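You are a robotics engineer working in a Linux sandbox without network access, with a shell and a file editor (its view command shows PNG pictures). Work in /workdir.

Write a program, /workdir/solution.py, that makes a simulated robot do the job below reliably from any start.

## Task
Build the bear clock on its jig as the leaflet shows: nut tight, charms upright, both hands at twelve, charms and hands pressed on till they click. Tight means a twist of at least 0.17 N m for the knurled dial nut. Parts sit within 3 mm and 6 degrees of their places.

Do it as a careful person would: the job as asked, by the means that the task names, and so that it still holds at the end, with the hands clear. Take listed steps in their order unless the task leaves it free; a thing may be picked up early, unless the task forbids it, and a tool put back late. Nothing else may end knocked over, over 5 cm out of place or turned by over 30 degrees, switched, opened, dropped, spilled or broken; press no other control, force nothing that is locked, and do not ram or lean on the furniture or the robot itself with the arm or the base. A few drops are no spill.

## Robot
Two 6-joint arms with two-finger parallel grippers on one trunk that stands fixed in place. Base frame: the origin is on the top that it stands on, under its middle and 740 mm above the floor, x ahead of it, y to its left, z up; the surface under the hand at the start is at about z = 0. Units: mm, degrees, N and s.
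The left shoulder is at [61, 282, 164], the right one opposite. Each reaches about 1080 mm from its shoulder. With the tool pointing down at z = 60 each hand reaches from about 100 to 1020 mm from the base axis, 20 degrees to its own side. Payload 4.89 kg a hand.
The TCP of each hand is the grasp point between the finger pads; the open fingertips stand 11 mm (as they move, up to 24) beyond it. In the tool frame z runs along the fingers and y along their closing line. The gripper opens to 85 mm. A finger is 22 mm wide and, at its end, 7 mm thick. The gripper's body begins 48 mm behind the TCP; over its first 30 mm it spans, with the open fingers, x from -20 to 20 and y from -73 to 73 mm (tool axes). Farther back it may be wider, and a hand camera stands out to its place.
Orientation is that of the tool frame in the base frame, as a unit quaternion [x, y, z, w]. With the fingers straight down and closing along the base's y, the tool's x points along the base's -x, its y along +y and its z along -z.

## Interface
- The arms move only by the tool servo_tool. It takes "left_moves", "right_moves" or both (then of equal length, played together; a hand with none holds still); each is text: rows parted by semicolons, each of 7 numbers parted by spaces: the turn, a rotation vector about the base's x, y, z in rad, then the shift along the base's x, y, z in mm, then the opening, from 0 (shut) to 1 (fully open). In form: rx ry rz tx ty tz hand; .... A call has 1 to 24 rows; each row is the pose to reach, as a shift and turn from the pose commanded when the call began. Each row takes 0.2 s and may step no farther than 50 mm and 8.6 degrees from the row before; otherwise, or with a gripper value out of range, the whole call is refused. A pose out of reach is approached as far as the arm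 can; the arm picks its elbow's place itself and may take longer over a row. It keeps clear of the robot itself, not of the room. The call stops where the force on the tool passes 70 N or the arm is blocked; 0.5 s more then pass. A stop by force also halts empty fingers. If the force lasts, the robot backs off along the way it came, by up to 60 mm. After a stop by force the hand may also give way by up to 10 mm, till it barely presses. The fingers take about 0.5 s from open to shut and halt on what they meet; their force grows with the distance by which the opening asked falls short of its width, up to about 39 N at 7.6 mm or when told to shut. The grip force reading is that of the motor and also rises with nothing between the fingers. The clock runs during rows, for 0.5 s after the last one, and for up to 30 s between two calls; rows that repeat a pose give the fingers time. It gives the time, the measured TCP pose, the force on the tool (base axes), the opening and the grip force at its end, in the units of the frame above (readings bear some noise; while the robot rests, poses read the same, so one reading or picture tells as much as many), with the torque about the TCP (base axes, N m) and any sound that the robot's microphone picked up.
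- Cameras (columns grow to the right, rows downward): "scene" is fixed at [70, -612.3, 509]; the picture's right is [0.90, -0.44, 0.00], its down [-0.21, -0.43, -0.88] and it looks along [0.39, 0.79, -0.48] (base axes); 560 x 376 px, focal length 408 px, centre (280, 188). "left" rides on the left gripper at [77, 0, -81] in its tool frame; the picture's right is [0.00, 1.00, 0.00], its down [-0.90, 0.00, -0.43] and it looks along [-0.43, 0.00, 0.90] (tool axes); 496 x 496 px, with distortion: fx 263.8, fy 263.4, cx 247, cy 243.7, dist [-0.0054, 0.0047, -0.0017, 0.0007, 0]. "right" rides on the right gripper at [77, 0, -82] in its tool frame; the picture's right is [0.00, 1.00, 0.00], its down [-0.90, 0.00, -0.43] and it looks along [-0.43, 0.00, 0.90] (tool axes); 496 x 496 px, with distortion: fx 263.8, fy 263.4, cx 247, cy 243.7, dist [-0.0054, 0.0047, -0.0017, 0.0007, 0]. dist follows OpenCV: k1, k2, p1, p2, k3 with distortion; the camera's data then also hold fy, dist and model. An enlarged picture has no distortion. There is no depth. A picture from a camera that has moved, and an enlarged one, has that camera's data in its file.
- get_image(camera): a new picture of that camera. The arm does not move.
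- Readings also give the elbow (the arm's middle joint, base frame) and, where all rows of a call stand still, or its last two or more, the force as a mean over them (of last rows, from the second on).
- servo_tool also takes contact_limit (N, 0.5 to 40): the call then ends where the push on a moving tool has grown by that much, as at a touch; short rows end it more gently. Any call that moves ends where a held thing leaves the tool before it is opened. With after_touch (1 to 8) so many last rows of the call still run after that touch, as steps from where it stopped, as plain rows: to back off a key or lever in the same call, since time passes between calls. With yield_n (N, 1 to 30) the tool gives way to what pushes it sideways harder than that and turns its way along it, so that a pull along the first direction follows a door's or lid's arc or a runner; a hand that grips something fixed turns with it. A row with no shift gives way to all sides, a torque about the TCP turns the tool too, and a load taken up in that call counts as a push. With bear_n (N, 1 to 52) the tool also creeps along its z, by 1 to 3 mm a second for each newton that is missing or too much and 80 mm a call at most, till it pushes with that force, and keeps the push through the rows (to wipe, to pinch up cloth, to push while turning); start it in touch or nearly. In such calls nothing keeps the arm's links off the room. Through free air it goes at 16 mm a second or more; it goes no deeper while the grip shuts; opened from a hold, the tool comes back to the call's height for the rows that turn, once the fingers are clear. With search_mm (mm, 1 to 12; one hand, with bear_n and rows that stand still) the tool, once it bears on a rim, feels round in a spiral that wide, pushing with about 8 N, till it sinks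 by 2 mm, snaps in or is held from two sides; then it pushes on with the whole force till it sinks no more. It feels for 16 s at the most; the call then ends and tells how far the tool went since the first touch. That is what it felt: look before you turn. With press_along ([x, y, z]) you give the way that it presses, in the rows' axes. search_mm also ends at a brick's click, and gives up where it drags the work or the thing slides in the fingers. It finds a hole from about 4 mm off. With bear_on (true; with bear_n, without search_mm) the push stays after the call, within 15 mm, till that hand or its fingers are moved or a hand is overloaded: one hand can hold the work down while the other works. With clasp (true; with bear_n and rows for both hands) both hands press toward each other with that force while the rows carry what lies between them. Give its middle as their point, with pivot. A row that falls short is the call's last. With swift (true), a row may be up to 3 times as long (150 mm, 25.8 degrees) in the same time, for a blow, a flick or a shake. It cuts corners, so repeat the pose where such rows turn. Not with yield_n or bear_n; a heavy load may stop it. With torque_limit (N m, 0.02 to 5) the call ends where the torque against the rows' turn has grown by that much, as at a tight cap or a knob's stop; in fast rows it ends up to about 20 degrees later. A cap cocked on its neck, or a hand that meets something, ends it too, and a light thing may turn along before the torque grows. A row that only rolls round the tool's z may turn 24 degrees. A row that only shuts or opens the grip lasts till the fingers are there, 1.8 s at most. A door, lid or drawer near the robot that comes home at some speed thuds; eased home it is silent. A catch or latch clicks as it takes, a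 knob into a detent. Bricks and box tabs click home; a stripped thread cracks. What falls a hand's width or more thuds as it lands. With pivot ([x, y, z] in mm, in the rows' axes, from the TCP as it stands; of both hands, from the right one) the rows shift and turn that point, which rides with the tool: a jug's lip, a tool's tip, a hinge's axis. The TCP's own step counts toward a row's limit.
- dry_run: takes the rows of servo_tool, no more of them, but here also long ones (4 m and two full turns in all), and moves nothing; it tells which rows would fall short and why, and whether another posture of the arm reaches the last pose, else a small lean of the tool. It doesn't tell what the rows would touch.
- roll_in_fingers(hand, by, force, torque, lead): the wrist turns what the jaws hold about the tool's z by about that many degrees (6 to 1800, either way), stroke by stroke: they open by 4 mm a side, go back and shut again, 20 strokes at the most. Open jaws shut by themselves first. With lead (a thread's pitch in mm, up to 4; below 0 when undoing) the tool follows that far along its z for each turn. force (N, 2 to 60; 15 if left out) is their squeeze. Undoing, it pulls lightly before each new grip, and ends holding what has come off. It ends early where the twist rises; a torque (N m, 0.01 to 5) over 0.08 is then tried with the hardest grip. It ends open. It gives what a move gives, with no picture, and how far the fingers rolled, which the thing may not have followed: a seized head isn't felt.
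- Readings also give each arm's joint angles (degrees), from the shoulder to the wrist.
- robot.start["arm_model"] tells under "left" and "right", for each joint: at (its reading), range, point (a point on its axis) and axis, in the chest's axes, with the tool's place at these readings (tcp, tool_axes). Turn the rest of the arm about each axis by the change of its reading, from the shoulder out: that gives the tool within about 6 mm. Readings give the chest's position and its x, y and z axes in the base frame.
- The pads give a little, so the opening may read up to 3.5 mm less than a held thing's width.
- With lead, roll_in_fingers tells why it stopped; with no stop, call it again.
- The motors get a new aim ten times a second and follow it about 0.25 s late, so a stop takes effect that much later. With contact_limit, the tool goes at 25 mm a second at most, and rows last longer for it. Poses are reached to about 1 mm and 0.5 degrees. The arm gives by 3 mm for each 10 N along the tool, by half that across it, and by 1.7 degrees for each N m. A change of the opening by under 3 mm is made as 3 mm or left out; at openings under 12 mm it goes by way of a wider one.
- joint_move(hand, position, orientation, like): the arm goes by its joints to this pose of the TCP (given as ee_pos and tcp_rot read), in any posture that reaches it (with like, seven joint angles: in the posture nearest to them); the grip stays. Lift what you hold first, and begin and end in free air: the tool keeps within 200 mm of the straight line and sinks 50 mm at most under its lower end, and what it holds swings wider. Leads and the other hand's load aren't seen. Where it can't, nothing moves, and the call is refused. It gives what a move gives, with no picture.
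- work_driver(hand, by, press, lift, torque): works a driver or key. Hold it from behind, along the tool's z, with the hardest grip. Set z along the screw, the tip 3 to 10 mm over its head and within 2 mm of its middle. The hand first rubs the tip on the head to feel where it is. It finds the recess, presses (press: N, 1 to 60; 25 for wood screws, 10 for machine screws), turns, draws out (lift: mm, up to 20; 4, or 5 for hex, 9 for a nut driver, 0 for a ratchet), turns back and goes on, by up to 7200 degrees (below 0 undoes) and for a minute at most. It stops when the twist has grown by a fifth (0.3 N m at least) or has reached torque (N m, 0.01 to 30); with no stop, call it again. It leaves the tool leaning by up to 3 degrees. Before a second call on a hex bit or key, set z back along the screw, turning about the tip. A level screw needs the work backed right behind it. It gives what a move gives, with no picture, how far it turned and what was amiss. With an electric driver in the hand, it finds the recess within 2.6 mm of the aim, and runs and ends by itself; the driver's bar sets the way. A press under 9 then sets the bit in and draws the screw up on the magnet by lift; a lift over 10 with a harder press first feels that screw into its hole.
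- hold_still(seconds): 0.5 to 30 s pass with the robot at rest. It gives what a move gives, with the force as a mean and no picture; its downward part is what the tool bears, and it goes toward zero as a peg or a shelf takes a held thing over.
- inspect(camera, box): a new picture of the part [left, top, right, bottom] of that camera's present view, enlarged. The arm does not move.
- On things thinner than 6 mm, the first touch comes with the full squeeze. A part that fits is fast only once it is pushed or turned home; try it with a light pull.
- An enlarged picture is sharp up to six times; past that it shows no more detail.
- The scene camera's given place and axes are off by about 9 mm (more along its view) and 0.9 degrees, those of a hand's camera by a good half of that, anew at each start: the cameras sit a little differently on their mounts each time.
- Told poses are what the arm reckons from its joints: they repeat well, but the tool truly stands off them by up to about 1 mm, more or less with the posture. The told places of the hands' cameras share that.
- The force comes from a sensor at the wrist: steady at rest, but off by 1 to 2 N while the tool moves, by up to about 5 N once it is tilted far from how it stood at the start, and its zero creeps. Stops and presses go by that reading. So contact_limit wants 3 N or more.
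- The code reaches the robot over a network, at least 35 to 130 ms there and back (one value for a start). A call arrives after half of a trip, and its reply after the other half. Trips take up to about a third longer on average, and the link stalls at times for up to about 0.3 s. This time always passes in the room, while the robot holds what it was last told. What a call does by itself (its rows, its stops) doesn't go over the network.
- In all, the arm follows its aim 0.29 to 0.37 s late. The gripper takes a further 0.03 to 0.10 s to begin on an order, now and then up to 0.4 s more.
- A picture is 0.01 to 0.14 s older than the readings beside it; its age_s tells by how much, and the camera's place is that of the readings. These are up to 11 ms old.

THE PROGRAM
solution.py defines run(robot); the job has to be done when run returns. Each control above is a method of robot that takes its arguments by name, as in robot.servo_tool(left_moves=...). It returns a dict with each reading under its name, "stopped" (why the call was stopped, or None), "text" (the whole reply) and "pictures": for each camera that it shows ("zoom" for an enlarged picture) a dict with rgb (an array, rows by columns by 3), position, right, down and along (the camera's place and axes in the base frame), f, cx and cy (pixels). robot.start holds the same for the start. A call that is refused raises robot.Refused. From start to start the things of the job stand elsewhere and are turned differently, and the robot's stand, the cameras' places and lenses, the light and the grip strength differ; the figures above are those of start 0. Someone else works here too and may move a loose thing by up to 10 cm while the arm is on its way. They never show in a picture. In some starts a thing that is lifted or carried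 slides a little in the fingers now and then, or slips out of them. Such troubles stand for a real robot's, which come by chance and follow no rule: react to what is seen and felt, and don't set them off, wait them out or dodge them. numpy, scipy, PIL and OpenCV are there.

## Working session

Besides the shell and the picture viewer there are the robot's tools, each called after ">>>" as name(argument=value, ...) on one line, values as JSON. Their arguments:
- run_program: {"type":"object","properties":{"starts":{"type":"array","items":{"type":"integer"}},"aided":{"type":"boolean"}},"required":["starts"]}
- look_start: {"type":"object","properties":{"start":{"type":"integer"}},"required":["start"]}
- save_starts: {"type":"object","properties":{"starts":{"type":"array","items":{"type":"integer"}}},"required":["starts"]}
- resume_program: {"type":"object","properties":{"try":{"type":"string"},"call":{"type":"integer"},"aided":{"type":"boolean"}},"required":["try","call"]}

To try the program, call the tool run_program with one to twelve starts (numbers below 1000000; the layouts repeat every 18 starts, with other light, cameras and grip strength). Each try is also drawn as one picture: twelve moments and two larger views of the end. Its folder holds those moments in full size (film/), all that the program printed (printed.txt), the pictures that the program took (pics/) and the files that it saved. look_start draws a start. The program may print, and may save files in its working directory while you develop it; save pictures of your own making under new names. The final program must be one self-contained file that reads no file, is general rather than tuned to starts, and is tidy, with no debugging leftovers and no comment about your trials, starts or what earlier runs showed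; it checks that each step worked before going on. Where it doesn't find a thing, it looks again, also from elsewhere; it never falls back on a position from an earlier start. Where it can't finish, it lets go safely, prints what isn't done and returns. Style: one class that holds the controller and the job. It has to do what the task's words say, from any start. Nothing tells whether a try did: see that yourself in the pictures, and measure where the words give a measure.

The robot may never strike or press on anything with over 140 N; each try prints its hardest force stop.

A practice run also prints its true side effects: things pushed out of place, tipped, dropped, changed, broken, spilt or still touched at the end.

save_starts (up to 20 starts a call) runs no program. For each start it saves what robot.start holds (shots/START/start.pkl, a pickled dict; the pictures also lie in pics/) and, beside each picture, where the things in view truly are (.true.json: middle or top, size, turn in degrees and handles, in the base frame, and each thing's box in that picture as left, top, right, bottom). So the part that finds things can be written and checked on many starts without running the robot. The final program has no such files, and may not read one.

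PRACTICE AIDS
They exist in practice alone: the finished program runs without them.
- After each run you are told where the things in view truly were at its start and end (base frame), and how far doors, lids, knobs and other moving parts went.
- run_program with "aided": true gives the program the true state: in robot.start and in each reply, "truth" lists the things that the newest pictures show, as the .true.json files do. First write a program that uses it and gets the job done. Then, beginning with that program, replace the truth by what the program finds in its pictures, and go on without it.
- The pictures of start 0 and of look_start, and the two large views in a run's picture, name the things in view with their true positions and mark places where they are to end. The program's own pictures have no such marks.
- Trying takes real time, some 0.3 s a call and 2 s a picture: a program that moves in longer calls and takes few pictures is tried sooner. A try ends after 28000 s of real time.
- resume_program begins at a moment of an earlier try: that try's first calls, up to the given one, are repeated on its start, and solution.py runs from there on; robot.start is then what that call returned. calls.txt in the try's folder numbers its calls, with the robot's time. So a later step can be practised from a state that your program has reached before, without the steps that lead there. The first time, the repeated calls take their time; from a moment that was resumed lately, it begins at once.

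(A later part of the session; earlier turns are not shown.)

View /workdir/runs/049_start130/film.png

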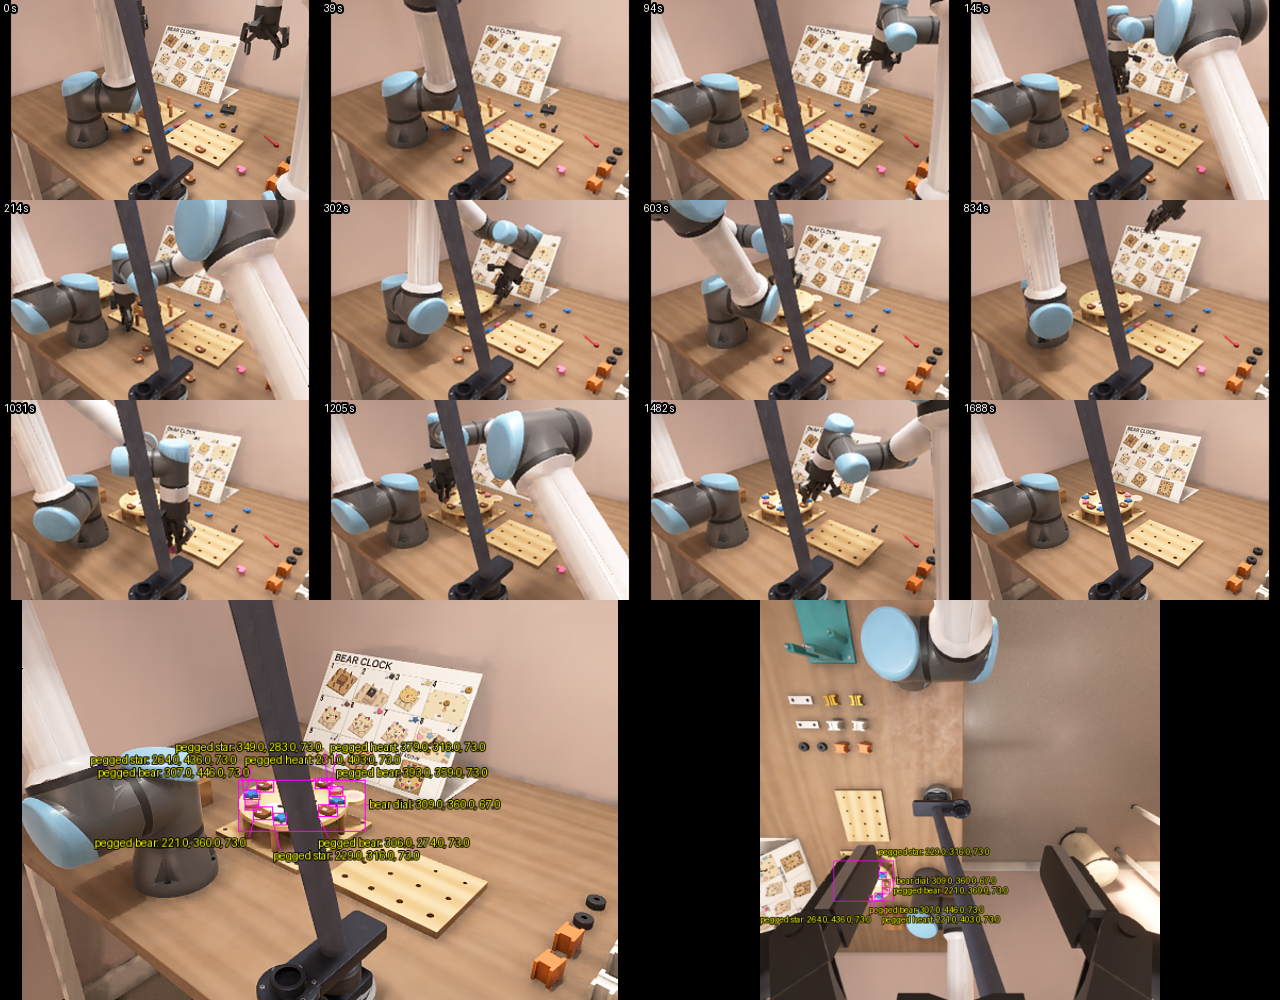

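```bash
cd /workdir; cat src/a_head.py src/b_models.py
```

```text
"""Builds the bear clock: movement, dial, nut, twelve charms, hour hand, minute hand.

Lengths are in mm and angles in degrees. A pose is a 4 x 4 matrix in the base frame. In the
frame of every part, y points to twelve o'clock and z out of the face of the clock.
"""
from functools import partial
from itertools import product
from types import SimpleNamespace as Record

import cv2
import numpy as np
from scipy.spatial.transform import Rotation


# ---------------------------------------------------------------------------- geometry

def shift(x=0.0, y=0.0, z=0.0):
    pose = np.eye(4)
    pose[:3, 3] = x, y, z
    return pose


def twist(change):
    """The pose for a shift (first three numbers) and a rotation vector (last three)."""
    pose = shift(*change[:3])
    pose[:3, :3] = cv2.Rodrigues(np.radians(np.array(change[3:6], float)))[0]
    return pose


def turn(axis, angle):
    return twist([0, 0, 0, *(angle * (axis == name) for name in "xyz")])


def planar(x, y, z, yaw):
    return shift(x, y, z) @ turn("z", yaw)


def inverse(pose):
    return np.linalg.inv(pose)


def apply(pose, points):
    return np.asarray(points) @ pose[:3, :3].T + pose[:3, 3]


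def apply_each(poses, points):
    return points @ poses[:, :3, :3].transpose(0, 2, 1) + poses[:, None, :3, 3]


def unit(vectors):
    return vectors / np.maximum(np.linalg.norm(vectors, axis=-1, keepdims=True), 1e-9)


def wrap(angle, period=360):
    return (angle + period / 2) % period - period / 2


def yaw_of(pose):
    return np.degrees(np.arctan2(pose[1, 0] - pose[0, 1], pose[0, 0] + pose[1, 1]))


def tilt_of(pose):
    return np.degrees(np.arccos(np.clip(pose[2, 2], -1, 1)))


def rotation_between(start, end):
    """The rotation vector (rad, base axes) that turns one pose into the other."""
    return Rotation.from_matrix(end[:3, :3] @ start[:3, :3].T).as_rotvec()


def apart(a, b):
    """Distance and angle between two poses."""
    return np.linalg.norm(a[:3, 3] - b[:3, 3]), np.degrees(np.linalg.norm(rotation_between(a, b)))


def between(start, end, share):
    pose = twist([0, 0, 0, *np.degrees(rotation_between(start, end)) * share]) @ start
    pose[:3, 3] = start[:3, 3] + (end[:3, 3] - start[:3, 3]) * share
    return pose


def line_between(start, end, step, angle):
    """Poses on the straight way to the end, no farther apart than the step and the angle."""
    count = int(max(np.divide(apart(start, end), (step, angle)))) + 1
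    return [between(start, end, (index + 1) / count) for index in range(count)]


def solid(pose, half_x, half_y, low, high, rounding=0.0):
    """An obstacle: a box whose upright edges may be rounded, as far as to a cylinder."""
    return Record(into=inverse(pose @ shift(z=(low + high) / 2)), rounding=rounding,
                  half=np.array([half_x - rounding, half_y - rounding, (high - low) / 2]))


def column(pose, radius, low, high):
    return solid(pose, radius, radius, low, high, radius)


def distance_to(body, points):
    """Signed distance of points from a solid."""
    x, y, z = np.moveaxis(np.abs(apply(body.into, points)) - body.half, -1, 0)
    side = np.hypot(np.maximum(x, 0), np.maximum(y, 0)) + np.minimum(np.maximum(x, y), 0) - body.rounding
    return np.hypot(np.maximum(side, 0), np.maximum(z, 0)) + np.minimum(np.maximum(side, z), 0)


# ---------------------------------------------------------------------------- the robot's build

SIDE = {"left": 1, "right": -1}
OTHER = {"left": "right", "right": "left"}
SHOULDER = {hand: np.array([60.0, 420.0 * side, 164.0]) for hand, side in SIDE.items()}
UPPER_ARM, FOREARM, SIDE_STEP, WRIST, TOOL = 425.0, 392.0, 134.0, 100.0, 242.0
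JOINT_LOW = np.array([-165, -90, 10, -60, 25, -170])
JOINT_HIGH = np.array([165, 108, 158, 265, 155, 170])
PARKED = np.array([90.0, -22, 57, 35, 90, 0])
DOWN = np.diag([-1.0, 1, -1, 1])
FULL_OPENING = 85.0
PICTURE = 496
ROWS = 22
SELF_MARGIN, PEDESTAL_MARGIN, HEEL_RADIUS = 22.0, 18.0, 60.0
NO_LOAD = np.zeros((0, 4))
STANDOFF = 40.0
PLAY = 10.0
NUDGE = 50.0
RELAYED = 100
IMAGINED = ("clutter", "unexplored", "movement", "walls", "mast")


def fingertip(opening):
    """How far the fingertips stand beyond the TCP."""
    return np.interp(opening, [15, 30, 45, 60, 85], [24, 23.5, 21.7, 18.8, 11])


def joints_for(hand, poses):
    """The six joint angles for each tool pose, elbow up; NaN where there are none."""
    poses = np.reshape(poses, (-1, 4, 4))
    side, x, z = SIDE[hand], poses[:, :3, 0], poses[:, :3, 2]
    wrist = poses[:, :3, 3] - TOOL * z - SHOULDER[hand]
    with np.errstate(invalid="ignore", divide="ignore"):
        heading = np.arctan2(wrist[:, 1], wrist[:, 0]) + side * np.arcsin(SIDE_STEP / np.hypot(*wrist[:, :2].T))
        ahead = np.stack([np.cos(heading), np.sin(heading), 0 * heading], 1)
        across = np.cross([0, 0, 1], ahead)
        link = unit(np.cross(z, across))
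        out, up = ((wrist - WRIST * link) * ahead).sum(1), (wrist - WRIST * link)[:, 2]
        elbow = np.arccos((out ** 2 + up ** 2 - UPPER_ARM ** 2 - FOREARM ** 2) / (2 * UPPER_ARM * FOREARM))
        lift = np.arctan2(out, up) - np.arctan2(FOREARM * np.sin(elbow), UPPER_ARM + FOREARM * np.cos(elbow))
        joints = np.degrees(np.stack([
            -side * wrap(heading, 2 * np.pi), lift, elbow,
            lift + elbow + np.pi / 2 - np.arctan2((link * ahead).sum(1), link[:, 2]),
            np.pi / 2 + side * np.arcsin((z * across).sum(1)),
            side * np.arctan2((np.cross(link, x) * z).sum(1), -(link * x).sum(1))], 1))
    return joints


def arm_at(hand, joints):
    """The tool poses for rows of joint angles, and spheres that cover the arm's links."""
    q, side = np.radians(np.reshape(joints, (-1, 6))).T[:, :, None], SIDE[hand]
    ahead = np.hstack([np.cos(q[0]), -side * np.sin(q[0]), 0 * q[0]])
    across = np.cross([0, 0, 1], ahead)
    upper, fore, link = (np.sin(a) * ahead + np.cos(a) * np.array([0, 0, 1])
                         for a in (q[1], q[1] + q[2], q[1] + q[2] + np.pi / 2 - q[3]))
    z = np.sin(q[4]) * np.cross(across, link) - side * np.cos(q[4]) * across
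    x = -np.cos(q[5]) * link + side * np.sin(q[5]) * np.cross(z, link)
    axes = np.stack([-side * across, upper, fore, link, z], 1)
    tools = np.tile(np.eye(4), (len(z), 1, 1))
    tools[:, :3, :3] = np.stack([x, np.cross(z, x), z], 2)
    tools[:, :3, 3] = SHOULDER[hand] + np.array([SIDE_STEP, UPPER_ARM, FOREARM, WRIST, TOOL]) @ axes
    return tools, SHOULDER[hand] + LINKS[:, :5] @ axes


# Spheres on the links: steps sideways, along the upper arm, the forearm, the wrist link and the
# tool; then the radius, and the number of the link. The first is the heel of the upper arm, which
# passes over the bare dial but not over what is mounted on it.
LINKS = np.array(
    [[138, -28, 0, 0, 0, 30, 0]]
    + [[side, 0, 0, 0, 0, 63, 0] for side in (0, 40, 80, 120, 155)]
    + [[138, along, 0, 0, 0, 54, 0] for along in range(60, 400, 45)]
    + [[side, UPPER_ARM, 0, 0, 0, 62, 1] for side in (10, 55, 100, 145)]
    + [[7, UPPER_ARM, along, 0, 0, 46, 1] for along in range(70, 380, 40)]
    + [[side, UPPER_ARM, FOREARM, 0, 0, 46, 2] for side in (-10, 30, 70, 110)]
    + [[SIDE_STEP, UPPER_ARM, FOREARM, along, 0, 46, 2] for along in (-10, 30, 70)]
    + [[SIDE_STEP, UPPER_ARM, FOREARM, WRIST, along, 45, 3] for along in (-15, 20, 55, 90, 120, 145)], float)


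def gripper_spheres(opening):
    """Spheres (x, y, z, radius in the tool frame) that cover the gripper and its camera."""
    pad, tip = opening / 2, fingertip(opening)
    finger = [(x, pad + y, tip, 0) for x in (-11, -5.5, 0, 5.5, 11) for y in (0, 7.5)]
    finger += [(x, pad + 3.7, tip - z, 4.2) for x in (-7.3, 0, 7.3) for z in (5, 11, 17)]
    finger += [(x, pad + 7, tip - z, 7.5) for x in (-4.5, 4.5) for z in (25, 35)]
    linkage = ((pad + 15, tip - 50), (pad / 2 + 37, tip / 2 - 58), (52 + pad / 5, -78), (pad / 2 + 10, -52), (24, -75))
    finger += [(x, y, z, 15) for x in (-7, 7) for y, z in linkage]
    camera = [(84, -9, -96, 27), (84, 9, -96, 27), (52, 0, -118, 24)]
    return np.vstack([finger, np.array(finger) * [1, -1, 1, 1], camera])


WRIST_ON = np.searchsorted(LINKS[:, 6], 2)
PEDESTALS = [column(shift(x, y), radius, 0, top) for x, y, _ in SHOULDER.values() for radius, top in ((77, 30), (66, 105))]
MAST = [column(np.eye(4), 48, 0, 85), solid(shift(-10), 94, 40, 75, 125, 20), column(shift(-8, 0, 105) @ turn("y", -13), 28, 0, 750),
        column(shift(-8, 0, 105) @ turn("y", -13), 59, 150, 750), solid(shift(-180), 100, 90, 740, 1000)]
STANDING = np.array([(x, y, z, 76 - z / 8) for x, y, _ in SHOULDER.values() for z in (10, 50, 90)]
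                    + [(0, 0, 20, 48), (0, 0, 60, 48)] + [(x, 0, 100, 40) for x in (-60, -20, 20, 55)]
                    + [(-8 - 0.23 * z, 0, 105 + z, 26) for z in range(30, 500, 30)])


def steps_between(hand, a, b, distance, angle):
    """Into how many steps a joint-space line is cut for none to pass the distance or the angle."""
    tools = arm_at(hand, np.linspace(a, b, 13))[0]
    shifts = np.linalg.norm(np.diff(tools[:, :3, 3], axis=0), axis=1)
    turns = np.degrees(Rotation.from_matrix(tools[1:, :3, :3] @ tools[:-1, :3, :3].transpose(0, 2, 1)).magnitude())
    return int(max(12 * shifts.max() / distance, 12 * turns.max() / angle, np.abs(a - b).max() / angle / 1.5)) + 1


# ---------------------------------------------------------------------------- the kit

def ring(radius, count=24, centre=(0, 0), first=0.0):
    angles = np.radians(first + np.arange(count) * 360 / count)
    return np.c_[np.cos(angles), np.sin(angles)] * radius + centre


def rectangle(half_x, half_y, centre=(0, 0)):
    return np.array([[-half_x, -half_y], [half_x, -half_y], [half_x, half_y], [-half_x, half_y]], float) + centre


def mirrored(right_half):
    right_half = np.array(right_half, float)
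    return np.vstack([right_half, right_half[-2:0:-1] * [-1, 1]])


def lifted(outline, height):
    return np.c_[outline, np.full(len(outline), height)]


def along(outline, height, count):
    """Evenly spaced points of a closed outline with its direction there: rows of six numbers."""
    closed = np.vstack([outline, outline[:1]])
    length = np.r_[0, np.cumsum(np.linalg.norm(np.diff(closed, axis=0), axis=1))]
    places = (np.arange(count) + 0.5) * length[-1] / count
    here, before, after = (np.c_[np.interp(places + step, length, closed[:, 0]), np.interp(places + step, length, closed[:, 1])]
                           for step in (0, -0.2, 0.2))
    return np.c_[lifted(here, height), lifted(unit(after - before), 0)]


def circle(radius, height, count, centre=(0, 0)):
    return along(ring(radius, 96, centre), height, count)


def hour_mark(hour):
    """The place of a charm in the dial's frame."""
    return 86 * np.sin(np.radians(30 * hour)), 86 * np.cos(np.radians(30 * hour))


BOARD_TOP, RACK_TOP, NEST_FLOOR, POST_TOP, DIAL_TOP = 12.0, 15.0, 46.2, 61.2, 71.3
POSTS = ring(99.3, 8, first=22.5)
EAR_POSES = [turn("z", bearing) @ shift(115.9, 0, -4.5) for bearing in (48.75, 131.25)]
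EARS = np.array([ear[:2, 3] for ear in EAR_POSES])
EAR_WIDTH = 54.0
DIAL_POINTS = lifted(np.vstack([ring(104, 40), ring(60, 14), [[0, 0]], *(ring(22, 8, ear) for ear in EARS)]), -4.5)
RACK_HOLES = [(56 * (across - 1.5), 56 * (row - 1), 6 - row) for across in range(4) for row in range(3)]

JIG_EDGES = np.vstack([along(rectangle(112, 112), BOARD_TOP, 64), along(rectangle(36.4, 36.4), 52, 24)]
                      + [circle(3.8, 14.3, 8, corner) for corner in rectangle(98, 98)]
                      + [circle(6.5, POST_TOP, 8, post) for post in POSTS])
FULL_WALL_EDGES = np.array([[x, y, 52, 1, 0, 0] for x in range(-10, 11, 2) for y in (-28.8, -36.4)], float)
RACK_EDGES = np.vstack([along(rectangle(112, 84), RACK_TOP, 56)] + [circle(r, RACK_TOP, 8, (x, y)) for x, y, r in RACK_HOLES])
BLOCK_EDGES = along(rectangle(50, 50), 60, 40)
HANGER_EDGES = np.array([row for row in along(rectangle(10.2, 11.7, (0, 37.7)), 4, 80) if row[1] > 30])
DIAL_RIM = np.vstack([[row for row in circle(108, 0, 90) if np.linalg.norm(EARS - row[:2], axis=1).min() > 30]]
                     + [[row for row in circle(27, 0, 28, ear) if np.hypot(*row[:2]) > 112] for ear in EARS])
MUZZLE = ring(1, 12) * [22, 16] + [0, -43]
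DIAL_EDGES = np.vstack(
    [DIAL_RIM] + [circle(5 - hour % 3, 0, 12, hour_mark(hour)) for hour in range(12)]
    + [circle(13.5, 0, 16, (side * 80.2, 91.5)) for side in (1, -1)] + [circle(5.9, 0, 10, (side * 34.4, 22)) for side in (1, -1)])

# How things look from above: outlines painted in turn, 1 for their colour and -1 for its absence.
JIG_PLAN = [(rectangle(126, 126), -1), (rectangle(112, 112), 1), (rectangle(48, 48), 0), (rectangle(34, 34), -1)]
RACK_PLAN = [(rectangle(126, 98), -1), (rectangle(112, 84), 1)]
BLOCK_PLAN = [(rectangle(76, 76), -1), (rectangle(50, 50), 1)]
DIAL_PLAN = ([(ring(122, 48), -1)] + [(ring(41, 24, ear), -1) for ear in EARS] + [(ring(108, 48), 1)]
             + [(ring(27, 24, ear), 1) for ear in EARS] + [(ring(15, 24, ear * 1.05), -1) for ear in EARS]
             + [(MUZZLE, -1)])
LEAFLET_PLAN = [(rectangle(250, 18), -1), (rectangle(210, 9, (0, 9)), 1)]

# The same for a dial that leans, as groups of points: on both sides of its rim, and of its printed patches.
DIAL_SPOTS = ([(DIAL_RIM[::2, :3] + step * np.cross(DIAL_RIM[::2, 3:], [0, 0, 1]), sign) for step, sign in ((-5, 1), (9, -1))]
              + [(lifted(np.vstack([*(ring(radius, 10, ear * 1.05) for ear in EARS), (MUZZLE + [0, 43]) * scale - [0, 43]]), 0), sign)
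                 for radius, scale, sign in ((9, 0.8, -1), (18, 1.5, 1))])


# The small parts. layers: outlines with the heights between which they stand; length and area: the
# limits of what a picture shows of the part, from any side.
STAR = np.vstack([np.array([[0.87, 15.26], [0, 16.14], [-0.87, 15.26], [-4.63, 7.71], [-5.9, 6.78]]) @ turn("z", -72 * point)[:2, :2]
                  for point in range(5)])
HEART = mirrored([[0, -12.62], [2.22, -11.76], [3.95, -10.14], [8.94, -5.19], [10.54, -3.48], [12.05, -1.67], [13.29, 0.35], [14.14, 2.55],
                  [14.51, 4.87], [14.37, 7.24], [13.17, 9.23], [11.5, 10.83], [9.59, 12.06], [7.26, 12.11], [5.04, 11.47], [3.19, 10.19],
                  [1.83, 8.26], [0, 6.74]]) - [0, 0.45]
BEAR = mirrored([[0, -13.2], [4.28, -13.42], [6.47, -13.28], [8.64, -12.72], [10.67, -11.83], [12.51, -10.63], [14.07, -9.07], [15.09, -7.16],
                 [15.73, -5.1], [16.04, -2.97], [15.83, -0.9], [15.15, 1.14], [14.9, 3.3], [15.86, 5.2], [16.01, 7.3], [15.63, 9.35],
                 [14.47, 11.03], [12.78, 11.84], [11.01, 12.11], [9.3, 11.53], [7.83, 10.09], [6.55, 8.22], [4.21, 8.38], [0, 8.92]]) + [0, 1.75]
BEAR_FACE = np.vstack([along(ring(1, 48) * [4.84, 3.85] + [0, -4.22], 17.25, 28)] + [circle(1.67, 17.25, 12, (x, 9.32)) for x in (-11.54, 11.54)])
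HOUR_BLADE = mirrored([[0, 6], [2.9, 6], [5.45, 35.9], [0, 49.6]])
MINUTE_BLADE = mirrored([[0, 6], [2.85, 6], [3.88, 55], [0, 68.2]])


# Where a part is taken on the pads: how far behind their tips, and how far aside of their middle.
BITES = ((5, 0), (3.2, 0), (1.5, 0), (3.5, 5), (3.5, -5), (2.2, 8.3), (2.2, -8.3))


def grips_on(outline, height, directions):
    """Ways to grip a part by an outline: the tool's pose on it, the width, the pitch and a cost.

    directions holds a cost for each direction in which the fingers may close.
    """
    grips = []
    for direction, cost in directions.items():
        points = along(outline, 0, 400)[:, :2] @ turn("z", direction)[:2, :2]
        across, depth = points[np.abs(points[:, 0]) <= 11].T
        near, far = across[depth < depth.min() + 0.6], across[depth > depth.max() - 0.6]
        skew = max(0.0, near.min() - far.max(), far.min() - near.max())
        cost += skew + 2.5 * (max(np.ptp(near), np.ptp(far)) < 8)
        centred = turn("z", direction) @ shift(0, (depth.min() + depth.max()) / 2, height)
        for pitch, (bite, aside) in product(range(-130, 131, 10), BITES) if skew < 6 else ():
            pose = centred @ turn("y", pitch) @ DOWN @ shift(aside, 0, bite - fingertip(np.ptp(depth)))
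            grips.append(Record(pose=pose, approach=pose, width=np.ptp(depth), pitch=pitch, plain=aside == 0 and skew < 2,
                                cost=cost + (5 - bite + abs(aside)) / 2))
    return grips


def face_grips(height):
    """Ways to grip a hub that lies on its side, by its two faces."""
    poses = [shift(z=height / 2) @ turn("z", direction) @ turn("x", side) @ DOWN @ shift(z=3.5 - fingertip(height))
             for direction, side in product(range(0, 360, 15), (90, -90))]
    return [Record(pose=pose, approach=pose, width=height, pitch=90, plain=False, cost=3.0) for pose in poses]


def askew(grip, roll):
    """The grip, approached with the pads off the part's plane by an angle: shutting them rights the part."""
    pads = shift(z=fingertip(grip.width) - 4)
    return Record(**{**vars(grip), "approach": grip.pose @ pads @ turn("x", roll) @ inverse(pads), "plain": False})


def shape_of(layers, spacing=1.0):
    edges = []
    for outline, low, high in layers:
        count = int(np.linalg.norm(outline - np.roll(outline, 1, 0), axis=1).sum() / spacing)
        edges += [along(outline, low, count), along(outline, high, count)]
        edges += [[[x, y, z, 0, 0, 1] for x, y in outline] for z in np.arange(low + 0.7, high, 1.4 * spacing)]
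    return Record(layers=layers, edges=np.vstack(edges))


def part_model(layers, length, area, directions=dict.fromkeys(range(0, 360, 6), 0), peg=0.0, period=360, front=(), details=(), hub=False):
    corners = np.vstack([lifted(outline, z) for outline, *heights in layers for z in heights])
    middle = np.array([0, 0, np.mean(layers[0][1:])])
    return Record(**vars(shape_of(layers, 1.6 if length[1] > 50 else 1.0)), length=length, area=area, period=period,
                  corners=corners, middle=middle, centre=(corners.min(0) + corners.max(0)) / 2,
                  hull=np.vstack([corners, lifted(ring(peg, 8), 0)]),
                  front=np.reshape(front, (-1, 6)), back=circle(peg, 0, 40)[:40 if peg else 0],
                  details=[shape_of(layers, 0.7) for layers in details],
                  grips=grips_on(layers[0][0], middle[2], directions) + face_grips(2 * middle[2]) * hub)


def rounded_square(half, radius):
    return np.vstack([ring(radius, 12, corner, 180 + 90 * index)[:4] for index, corner in enumerate(rectangle(half - radius, half - radius))])


SPINDLE = [(ring(5, 16), 23.3, 33.7), (ring(3.1, 12), 33.7, 45.1), (ring(1.5, 8), 45.1, 53.2)]
ACROSS_BLADE = {side + aslant: abs(aslant) / 6 for side in (90, 270) for aslant in (0, -12, 12, -24, 24)}
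KINDS = {
    "movement": part_model([(rounded_square(28, 3), 2.9, 14.2), (rectangle(10.2, 11.7, (0, 37.7)), 3, 4), *SPINDLE],
                           (55, 115), (1500, 6500), {90: 0, 270: 0}, details=[SPINDLE]),
    "nut": part_model([(ring(12.35, 36), 0.6, 9.2)], (19, 36), (180, 800), dict.fromkeys(range(0, 360, 15), 0), period=1,
                      front=np.vstack([circle(5.29, 10, 40), circle(11.5, 10, 60)])),
    "bear": part_model([(BEAR, 7.85, 16.3)], (22, 48), (220, 1400), peg=4.8, front=BEAR_FACE),
    "heart": part_model([(HEART, 7.85, 16.3)], (20, 44), (200, 1200), peg=3.8),
    "star": part_model([(STAR, 7.85, 16.3)], (20, 44), (200, 1200), peg=2.8, period=72),
    "hour hand": part_model([(ring(7.97, 28), 0, 9), (HOUR_BLADE, 0.2, 2.7)], (38, 70), (250, 850), ACROSS_BLADE,
                            front=np.vstack([circle(3.05, 9, 20), circle(7.97, 9, 28)]), hub=True),
    "minute hand": part_model([(ring(7.96, 28), 0, 10.8), (MINUTE_BLADE, 0.2, 2.7)], (45, 92), (250, 950), ACROSS_BLADE,
                              front=circle(7.95, 10.8, 28), hub=True)}

# How far above its seat a part first meets what it goes on.
ENTRY = {"movement": 6.0, "nut": 22.5, "bear": 7.5, "heart": 7.5, "star": 7.5, "hour hand": 16.5, "minute hand": 8.0}
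THREAD, NUT_TORQUE = 5.7, 0.25
NUT_FLIP = shift(z=9.8) @ turn("x", 180)
CHARMS, POINTERS = ("bear", "heart", "star"), ("hour hand", "minute hand")
CLICKING = CHARMS + POINTERS

# A dial that swings in the grip: how steeply it hangs, and leans at last on the posts; the way of its ear up from lying.
HANGING, LEANING = 64, 28
RAISING = [apply(turn("y", -angle), [224, 0, 0]) - [224, 0, 0] for angle in range(4, HANGING + 9, 4)]


def ear_grips():
    """Ways to grip the dial across an ear, the best first.

    In a deep grip the rim rests on the edges of the fingers. A dial that lies flat allows only a
    shallow grip, in which it swings as on a hinge; drag is the share by which its far rim then
    follows the ear while that is raised.
    """
    return [Record(ear=ear, hinged=bite < 5, drag=drag, opening=70 if bite < 5 else 80,
                   pose=ear @ turn("y", pitch) @ shift(outward) @ turn("z", flip) @ DOWN @ shift(z=bite - fingertip(EAR_WIDTH)))
            for pitch, outward, bite in ((25, 2.1, 13.5), (12, 0.1, 13.0), (0, -1.4, 12.0), (0, 3.6, 4.3))
            for drag in ((0, 0.4) if bite < 5 else (0,)) for flip in (0, 180) for ear in EAR_POSES]


def at_ear(grip, change):
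    """A change that is given in the frame of the gripped ear, as one of the dial."""
    return grip.ear @ change @ inverse(grip.ear)


def swung(grip, angle):
    """The dial in the tool's frame, when it has swung down by an angle in the grip."""
    return inverse(grip.pose) @ at_ear(grip, turn("y", -angle))


def spheres_at(points, radius):
    return np.c_[points, np.full(len(points), radius)]


def laying_way(grip, seat, swing=HANGING):
    """Tool poses that bring the gripped dial to above its seat. One that hangs is leant with its back on the far posts."""
    steps = [shift(z=80)]
    if grip.hinged:
        steps = [shift(*apply(turn("y", -angle), [215.5 - angle / 3.65, 0, 4.5]) - [217.4, 0, 5.6]) for angle in np.linspace(swing, LEANING, 14)]
        steps = [shift(*apply(turn("y", -swing), [out, 0, 14])) @ steps[0] for out in (75, 0)] + steps
    return [seat @ at_ear(grip, step) @ grip.pose for step in steps]


def jig_solids(pose):
    walls = [solid(pose, 40, 40, 0, NEST_FLOOR - 0.5)] + [solid(pose @ shift(x, y), 11.5, 11.5, 0, 52) for x, y in rectangle(25, 25)]
    return [solid(pose, 112, 112, 0, BOARD_TOP)] + walls + [column(pose @ shift(x, y), 7.5, 0, POST_TOP) for x, y in POSTS]


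def dial_solids(pose):
    return [column(pose, 108, -9, 0)] + [column(pose @ shift(x, y), 27, -9, 0) for x, y in EARS]


def leaflet_solids(pose):
    """The leaning sheet and its stand, from the middle of the sheet's foot."""
    return [solid(pose @ turn("x", -27) @ shift(y=40), 215, 45, -20, 302), solid(pose @ shift(y=160), 215, 40, 0, 265)]


def walls(ahead, right, left):
    """Solids that fence the arms in."""
    return [solid(shift(ahead + 500), 500, 3000, 0, 2000), solid(shift(y=min(right, -800) - 500), 3000, 500, 0, 2000),
            solid(shift(y=max(left, 800) + 500), 3000, 500, 0, 2000)]


def unexplored(right, left):
    """Room left for what may stand on a stretch of the bench: low things in front, leaflets behind."""
    return [solid(shift(1000 + start, (right + left) / 2), 1000, (left - right) / 2, 0, top)
            for start, top in ((-200, 85), (300, 160), (560, 275))]
```

```bash
cd /workdir; cat src/d_motion.py src/e_survey.py
```

```text
class ClockBuilder:
    """Controls the two arms and builds the clock."""

    def __init__(self, robot):
        self.robot = robot
        self.state = robot.start
        self.at_rest, self.heard, self.clicks = True, "", 0
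        self.random = np.random.default_rng(0)
        self.opening = {hand: FULL_OPENING for hand in SIDE}
        self.load = {hand: NO_LOAD for hand in SIDE}
        self.trail = {hand: [] for hand in SIDE}
        self.mount, self.lens, self.mount_error, self.overviews, self.tint = {}, {}, {}, {}, {}
        for hand in SIDE:
            shown = robot.start["pictures"][hand]
            self.mount[hand] = inverse(self.tool(hand)) @ camera_pose(shown)
            self.lens[hand] = shown["f"], np.array([shown["cx"], shown["cy"]])
            self.mount_error[hand] = np.eye(4)
            self.overviews[hand] = [shown["rgb"]]
        self.calibrated = set()
        self.room = {"table": [solid(np.eye(4), 3000, 3000, -100, 0)], "mast": MAST, "mounted": [],
                     "clutter": [solid(np.eye(4), 3000, 3000, 0, 28)], "unexplored": unexplored(-3000, 3000),
                     "walls": walls(800, self.tool("right")[1, 3] - 300, self.tool("left")[1, 3] + 300)}
        self.main = self.active = "left"
        self.jig = self.rack = self.dial = None
        self.block_known = False
        self.hints = {kind: [] for kind in KINDS}
        self.nut_face = np.array([0.0, 0.0, 1.0])
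        self.bench, self.mounted, self.failed_grips, self.unconfirmed = [], [], [], []
        self.done = []  #dev

    # ------------------------------------------------------------------------ readings

    def command(self, name, **arguments):
        reply = getattr(self.robot, name)(**arguments)
        if "left_ee_pos" in reply:
            self.state, self.at_rest = reply, name == "hold_still"
        sounds = str(reply.get("heard") or "")
        self.heard += sounds + " "
        self.clicks += sounds.count("snap") - sounds.count("pop")
        return reply

    def tool(self, hand):
        pose = shift(*self.state[hand + "_ee_pos"])
        pose[:3, :3] = Rotation.from_quat(self.state[hand + "_tcp_rot"]).as_matrix()
        return pose

    def joints(self, hand):
        read = np.delete(np.array(self.state[hand + "_joint angles"], float), 2)
        solved = joints_for(hand, self.tool(hand))[0]
        return solved if np.abs(solved - read).max() < 5 else read

    def width(self, hand):
        return self.state[hand + "_gripper_width"]

    # ------------------------------------------------------------------------ keeping clear

    def obstacles(self, ignore=()):
        """The solids of the room, except the groups named in ignore."""
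        return [body for name, group in self.room.items() if name not in ignore for body in group]

    def spheres(self, hand, joints, opening, load):
        tools, links = arm_at(hand, joints)
        local = np.vstack([gripper_spheres(opening), load])
        return np.concatenate([links, apply_each(tools, local[:, :3])], 1), np.r_[LINKS[:, 5], local[:, 3]]

    def clearance(self, hand, joints, bodies, opening=None, load=None, other=PARKED):
        """For each row of joint angles, how far the arm stays from the bodies, itself and the other arm."""
        joints = np.reshape(joints, (-1, 6))
        result = np.full(len(joints), -np.inf)
        out = (UPPER_ARM * np.sin(np.radians(joints[:, 1])) + FOREARM * np.sin(np.radians(joints[:, 1:3].sum(1)))
               + WRIST * np.cos(np.radians(joints[:, 1:3].sum(1) - joints[:, 3])))
        valid = ((joints >= JOINT_LOW) & (joints <= JOINT_HIGH)).all(1) & (out > 60)
        if not valid.any():
            return result
        centres, radii = self.spheres(hand, joints[valid], self.width(hand) if opening is None else opening,
                                      self.load[hand] if load is None else load)
        gaps = [(distance_to(body, centres[:, WRIST_ON:]) - radii[WRIST_ON:]).min(1) - PEDESTAL_MARGIN for body in PEDESTALS]
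        gaps += [distance_to(body, centres[:, 0]) - HEEL_RADIUS for body in self.room["mounted"]]
        for body in bodies:
            near = distance_to(body, centres[:, len(LINKS) - 1]) < (np.inf if body.half[2] > 20 or len(self.load[hand]) > 30 else 260)
            gaps.append(np.full(len(centres), np.inf))
            gaps[-1][near] = (distance_to(body, centres[near]) - radii).min(1, initial=np.inf)
        link = np.r_[LINKS[:, 6], np.full(len(radii) - len(LINKS), 4)]
        inner, outer = link <= 1, (link >= 2) & (radii > 7)
        pairs = np.linalg.norm(centres[:, inner, None] - centres[:, None, outer], axis=3) - radii[inner, None] - radii[outer]
        gaps.append(pairs[:, link[outer] - link[inner, None] >= 2].min(1) - SELF_MARGIN)
        others, other_radii = self.spheres(OTHER[hand], other, self.width(OTHER[hand]), self.load[OTHER[hand]])
        mine, theirs = radii > 7, other_radii > 7
        pairs = np.linalg.norm(centres[:, mine, None] - others[0, theirs], axis=3)
        gaps.append((pairs - radii[mine, None] - other_radii[theirs]).min((1, 2)) - SELF_MARGIN)
        result[valid] = np.min(gaps, 0)
        return result

    def route(self, hand, goal, ignore=()):
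        """Postures from the present one to the goal, with clear joint-space lines between them."""
        start, bodies, other = self.joints(hand), self.obstacles(ignore), self.joints(OTHER[hand])
        ends = self.clearance(hand, [start, goal], bodies, other=other)
        known = {}

        def clear(a, b):
            key = a.tobytes() + b.tobytes()
            if key not in known:
                postures = np.linspace(a, b, 2 * steps_between(hand, a, b, 36, 8) + 1)
                need = np.full(len(postures), 12.0)
                for end, gap in zip((start, goal), ends):
                    need = np.minimum(need, gap - 1 + np.abs(postures - end).max(1) / 2)
                known[key] = (self.clearance(hand, postures, bodies, other=other) >= need).all()
            return known[key]

        def displaced(posture, offset):
            return joints_for(hand, shift(*offset) @ arm_at(hand, posture)[0][0])[0]

        def detours():
            yield []
            for height in (30, 60, 100, 160, 240):
                over_start, over_goal = displaced(start, (0, 0, height)), displaced(goal, (0, 0, height))
                yield from ([over_goal], [over_start], [over_start, over_goal])
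            for attempt in range(400):
                if attempt == 100:
                    yield from (self.trail[hand][:count] for count in range(1, len(self.trail[hand]) + 1))
                shares = self.random.uniform([0, 0.2, 0.75], [0.25, 0.8, 1])[self.random.random(3) < 0.7]
                yield [displaced(start + (goal - start) * share, self.random.normal([0, 0, 50], 40 + attempt / 3))
                       for share in shares]

        for stops in detours():
            path = [start, *stops, goal]
            if (self.clearance(hand, stops, bodies, other=other) > 0).all() and all(map(clear, path, path[1:])):
                return path
        return None

    # ------------------------------------------------------------------------ moving

    def rows(self, hand, poses):
        """Tool poses as the argument of a move."""
        now = self.tool(hand)
        rows = [[*rotation_between(now, pose), *(pose - now)[:3, 3], self.opening[hand] / FULL_OPENING] for pose in poses]
        return {hand + "_moves": ";".join(" ".join("%.5f" % number for number in row) for row in rows)}

    def attainable(self, hand, poses):
        """Asks the robot whether the tool would get to the poses from where it is."""
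        reply = self.command("dry_run", **self.rows(hand, poses))
        if "fall short" in reply["text"]: self.note("DRY", reply["text"][:200])  #dev
        return "fall short" not in reply["text"]

    def follow(self, hand, poses, **options):
        """Sends tool poses as rows. Returns why the arm stopped early, or None."""
        while poses:
            poses = line_between(self.tool(hand), poses[0], 48, 8.3) + poses[1:]
            sent, poses = poses[:ROWS], poses[ROWS:]
            reply = self.command("servo_tool", **self.rows(hand, sent), **options)
            if reply["stopped"]:
                return reply["stopped"]
            distance, angle = apart(self.tool(hand), sent[-1])
            if distance > 15 or angle > 5:
                return "fell short"
        return None

    def slide(self, hand, goal, step=30.0, rest=0, **options):
        """Moves the tool along a straight line."""
        return self.follow(hand, line_between(self.tool(hand), goal, step, 6) + [goal] * rest, **options)

    def settle(self, hand, goal, tolerance=0.35):
        """Corrects the tool's pose till it is at the goal."""
        for _ in range(4):
            distance, angle = apart(self.tool(hand), goal)
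            if distance < tolerance and angle < 0.4:
                break
            self.slide(hand, goal, rest=1)

    def set_opening(self, hand, opening):
        self.opening[hand] = min(opening, FULL_OPENING)
        self.follow(hand, [self.tool(hand)] * 2)

    def move_joints(self, hand, goal, ignore=(), pace=1.0):
        """Takes a clear way to a posture and tells whether the arm got there."""
        path = self.route(hand, goal, ignore)
        if path is None:
            self.note("no route", hand, goal)  #dev
            return False
        poses, self.trail[hand] = [], (path[-2::-1] + self.trail[hand])[:20]
        for a, b in zip(path, path[1:]):
            leg = list(arm_at(hand, np.linspace(a, b, steps_between(hand, a, b, 44 * pace, 7.6 * pace) + 1)[1:])[0])
            poses += leg + leg[-1:]
        start, stopped = self.tool(hand), self.follow(hand, poses)
        distance, angle = apart(self.tool(hand), poses[-1])
        if stopped or distance > 4 or angle > 2: self.note("MOVE FAILED", hand, stopped, distance, angle, self.state["text"][-400:])  #dev
        if stopped and ("blocked" in stopped or "force" in stopped):
            passed = int(np.argmin([np.dot(apart(self.tool(hand), pose), (1, 6)) for pose in poses]))
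            self.follow(hand, [start, *poses][passed::-1][:4])
        return not stopped and distance < 4 and angle < 2

    def park(self, hand):
        if np.abs(self.joints(hand) - PARKED).max() > 3 and not self.move_joints(hand, PARKED):
            self.retreat(hand)
            if not self.move_joints(hand, PARKED):
                raise RuntimeError("the %s arm finds no way out of the work area" % hand)

    def travel(self, hand, goal, ignore=(), pace=1.0):
        """Takes the tool to a pose, with the other arm parked, and tells whether it got there."""
        self.park(OTHER[hand])
        self.active = hand
        return self.move_joints(hand, joints_for(hand, goal)[0], ignore, pace)

    def retreat(self, hand, distance=60.0, ignore=()):
        """Backs the tool off, straight up or along its own axis, whichever keeps it clearer."""
        now, bodies = self.tool(hand), self.obstacles(ignore)
        goals = [shift(z=distance) @ now, now @ shift(z=-distance), shift(z=distance / 2) @ now, now @ shift(z=-distance / 2)]
        gaps = self.clearance(hand, joints_for(hand, goals), bodies)
        self.slide(hand, goals[np.argmax(np.minimum(gaps, 5))], step=20)

    # ------------------------------------------------------------------------ looking

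    def photograph(self, hand, target, span):
        """A picture from the hand's camera, enlarged to a span (mm) round the target."""
        if not self.at_rest:
            self.command("hold_still", seconds=0.5)
        focal, centre = self.lens[hand]
        seen = apply(inverse(self.tool(hand) @ self.mount[hand] @ self.mount_error[hand]), target)
        half = int(np.clip(span / 2 / seen[2] * focal, 42, PICTURE / 2))
        left, top = np.clip(seen[:2] / seen[2] * focal + centre, half, PICTURE - half).astype(int) - half
        box = [int(left), int(top), int(left + 2 * half), int(top + 2 * half)]
        shown = self.command("inspect", camera=hand, box=box)["pictures"]["zoom"]
        picture = Record(hand=hand, rgb=np.asarray(shown["rgb"]), told=camera_pose(shown), focal=shown["f"],
                         centre=np.array([shown["cx"], shown["cy"]]) - 0.5, tool=self.tool(hand), opening=self.width(hand),
                         joints={name: self.joints(name) for name in SIDE}, fields={})
        if hand not in self.tint or span > 500:
            self.overviews[hand].append(picture.rgb)
            self.tint[hand] = table_tint(self.overviews[hand])
        picture.camera = picture.told @ self.mount_error[hand]
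        self.keep(picture, target)  #dev
        picture.colours = colours(picture.rgb, self.tint[hand])
        picture.smooth = cv2.GaussianBlur(picture.rgb.astype(np.float32), (0, 0), 0.8)
        picture.robot = robot_mask(picture)
        return picture

    def viewpoints(self, hand, target, distance, span, slant, unlike=()):
        """Clear tool poses that see the target, the best first.

        The line of sight is wanted at the slant from the vertical, and away from the lines of
        the pictures in unlike.
        """
        mount = self.mount[hand] @ self.mount_error[hand]
        above_fingers = min(18.0, np.degrees(span / 2 / distance))
        sight = (mount @ turn("x", above_fingers))[:3, 2]
        level = np.degrees(np.arctan2(-sight[0], sight[2]))
        poses, costs = [], []
        for yaw, lean, stretch in product(range(-180, 180, 20), (-45, -32, -20, -8, 8, 20, 32, 45), (1.0, 1.3, 1.7)):
            pose = turn("z", yaw) @ turn("y", level - lean) @ DOWN
            line = pose[:3, :3] @ sight
            poses.append(shift(*(target - distance * stretch * line - pose[:3, :3] @ mount[:3, 3])) @ pose)
            angles = [np.degrees(np.arccos(min(1, line @ unit(target - other.camera[:3, 3])))) for other in unlike]
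            costs.append(abs(abs(lean) - slant) / 15 + 5 * (stretch - 1) + max(0, 35 - min(angles, default=35)) / 5)
        joints = joints_for(hand, poses)
        effort = np.abs(joints - self.joints(hand)).max(1) / 100 + np.abs(joints[:, 5]) / 200
        bodies = self.obstacles()
        tall = self.obstacles(("unexplored", "clutter", "movement")) + PEDESTALS
        for index in np.argsort(costs + effort)[:np.isfinite(effort).sum()]:
            if self.clearance(hand, joints[index], bodies)[0] < 12:
                continue
            ray = np.linspace(apply(poses[index], mount[:3, 3]), target + [0, 0, 15], 30)[:-2]
            links = np.vstack([arm_at(hand, joints[index])[1][0, :WRIST_ON], arm_at(OTHER[hand], PARKED)[1][0, :WRIST_ON]])
            if (np.linalg.norm(ray[:, None] - links, axis=2).min() > 75
                    and all(distance_to(body, ray).min() > 5 for body in tall)):
                yield poses[index]

    def look(self, hand, target, distance, span, slant=25, unlike=()):
        """Moves the hand to see the target and returns a picture, or None where it cannot."""
        target = np.array(target, float)
        for _, pose in zip(range(3), self.viewpoints(hand, target, distance, span, slant, unlike)):
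            if self.travel(hand, pose):
                return self.photograph(hand, target, span)
        return None

    def look_round(self, hand, target, distance, span, slants):
        """Pictures of the target from several sides."""
        pictures = []
        for slant in slants:
            pictures += filter(None, [self.look(hand, target, distance, span, slant, pictures)])
        return pictures

    # ------------------------------------------------------------------------ the survey

    def find_jig(self):
        """Looks along the bench till the jig is seen; the arm on its side becomes the main one."""
        pictures = []
        middle = self.tool("left")[1, 3] - 140
        for slant, across in product((10, 28), (0, -300, 300, -600, -900)):
            hand = "left" if middle + across > -100 else "right"
            pictures += self.look_round(hand, [330, middle + across, 0], 520, 760, [slant])
            merit, pose = max((search(group, board_wood, JIG_PLAN, JIG_EDGES, BOARD_TOP, range(0, 90, 3), calibrate=True)
                               for group in (pictures[-1:], pictures)[:len(pictures)]), key=lambda found: found[0], default=(0, None))
            self.note("jig", merit)  #dev
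            if merit > 1.1 and hand != ("left" if pose[1, 3] > 0 else "right"):
                hand = OTHER[hand]
                pictures += self.look_round(hand, pose[:3, 3], 520, 760, [slant])
            if merit > 1.1:
                self.room["jig"] = jig_solids(pose)
                pose, close = self.calibrate(hand, pose, JIG_EDGES)
                if pose is not None:
                    self.jig = best_quarter(close, pose, FULL_WALL_EDGES)
                    self.main, self.room["jig"] = hand, jig_solids(self.jig)
                    return
        raise RuntimeError("the jig is nowhere to be seen")

    def calibrate(self, hand, pose, edges):
        """Finds how a hand's camera sits, from several views of one board.

        Returns the board's pose, or None if the views do not agree, and the pictures.
        """
        pictures = self.look_round(hand, pose[:3, 3] + [0, 0, BOARD_TOP], 300, 300, (32, 20, 32, 20, 32))
        pose, agreement, error = fit_pose(pictures, pose, printed(edges), [12, 12, 8, 5, 3, 2, 1, 1], FLAT, True)
        self.note("calibrated", hand, agreement, _show(pose), error[:3, 3])  #dev
        if agreement < 0.28 or len(pictures) < 3:
            return None, pictures
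        self.calibrated.add(hand)
        self.mount_error[hand] = self.mount_error[hand] @ error
        for picture in pictures:
            picture.camera = picture.told @ self.mount_error[hand]
        return pose, pictures

    def overview(self, slant):
        """Pictures that cover the bench round the jig."""
        side, middle = SIDE[self.main], self.jig[1, 3]
        return [picture for x, y in ((180, 220), (490, 220), (490, -80), (490, -380), (180, -380), (180, -80))
                for picture in self.look_round(self.main, [x, middle + side * y, 0], 520, 560, [slant])]

    def find_dial(self, pictures):
        """The pose of the loose dial's face, or None."""
        found = [search(pictures, pale_wood, DIAL_PLAN, DIAL_EDGES, height, range(0, 360, 6), loose=True) for height in (69, 40, 9)]
        merit, pose = max(found, key=lambda one: one[0])
        self.note("dial", [round(m, 2) for m, _ in found], _show(pose))  #dev
        return pose if merit > 1.0 else None

    def find_block(self, pictures):
        """Looks for the block that is meant to bear the loose dial, when the dial is not on it."""
        found = [search(pictures, dark_wood, BLOCK_PLAN, BLOCK_EDGES, 60, [yaw], [(self.jig, 130), (self.dial, 60)]) for yaw in range(0, 90, 10)]
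        merit, pose = max(found, key=lambda one: one[0])
        self.note("block", merit, _show(pose))  #dev
        if merit > 0.7:
            self.block_known, self.room["block"] = True, [solid(pose, 50, 50, 0, 60)]

    def survey(self):
        """Finds the jig and maps what stands round it."""
        self.find_jig()
        side, (x, y) = SIDE[self.main], self.jig[:2, 3]
        self.room["walls"] = walls(x + 495, y - 640, y + 640)
        pictures = self.overview(22)
        score, leaflet = match_plan(pictures, paper, LEAFLET_PLAN, 0, range(-130, -49, 2))
        self.note("leaflet", score, _show(leaflet))  #dev
        self.dial = self.find_dial(pictures)
        if self.dial is None:
            pictures += self.overview(8)
            self.dial = self.find_dial(pictures)
        if self.dial is None:
            raise RuntimeError("the dial is nowhere to be seen")
        self.room["dial"] = dial_solids(self.dial)
        self.room["block"] = [column(shift(*self.dial[:2, 3]), 75, 0, self.dial[2, 3] - 9)]
        self.block_known = tilt_of(self.dial) < 5 and self.dial[2, 3] > 60
        if not self.block_known:
            self.find_block(pictures)
        merit, rack = search(pictures, board_wood, RACK_PLAN, RACK_EDGES, RACK_TOP, range(0, 180, 3),
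                             [(self.jig, 150), (self.dial, 130), (shift(x, y - side * 900), 350)])
        self.note("rack", merit, _show(rack))  #dev
        if merit > 1.0:
            self.rack, self.room["rack"] = rack, [solid(rack, 112, 84, 0, RACK_TOP)]
        if score > 0.45:
            right, left = sorted((y - side * 650, y + side * 520))
            self.room["leaflet"] = leaflet_solids(leaflet)
            self.room["unexplored"] = unexplored(-3000, right) + unexplored(left, 3000)
        self.bench = pictures
        self.gather_hints(pictures)
        for pose, edges in ((self.jig, JIG_EDGES), (self.rack, RACK_EDGES)):
            if len(self.calibrated) < 2 and pose is not None and np.linalg.norm(pose[:3, 3] - SHOULDER[OTHER[self.main]]) < 1050:
                self.calibrate(OTHER[self.main], pose, edges)
```

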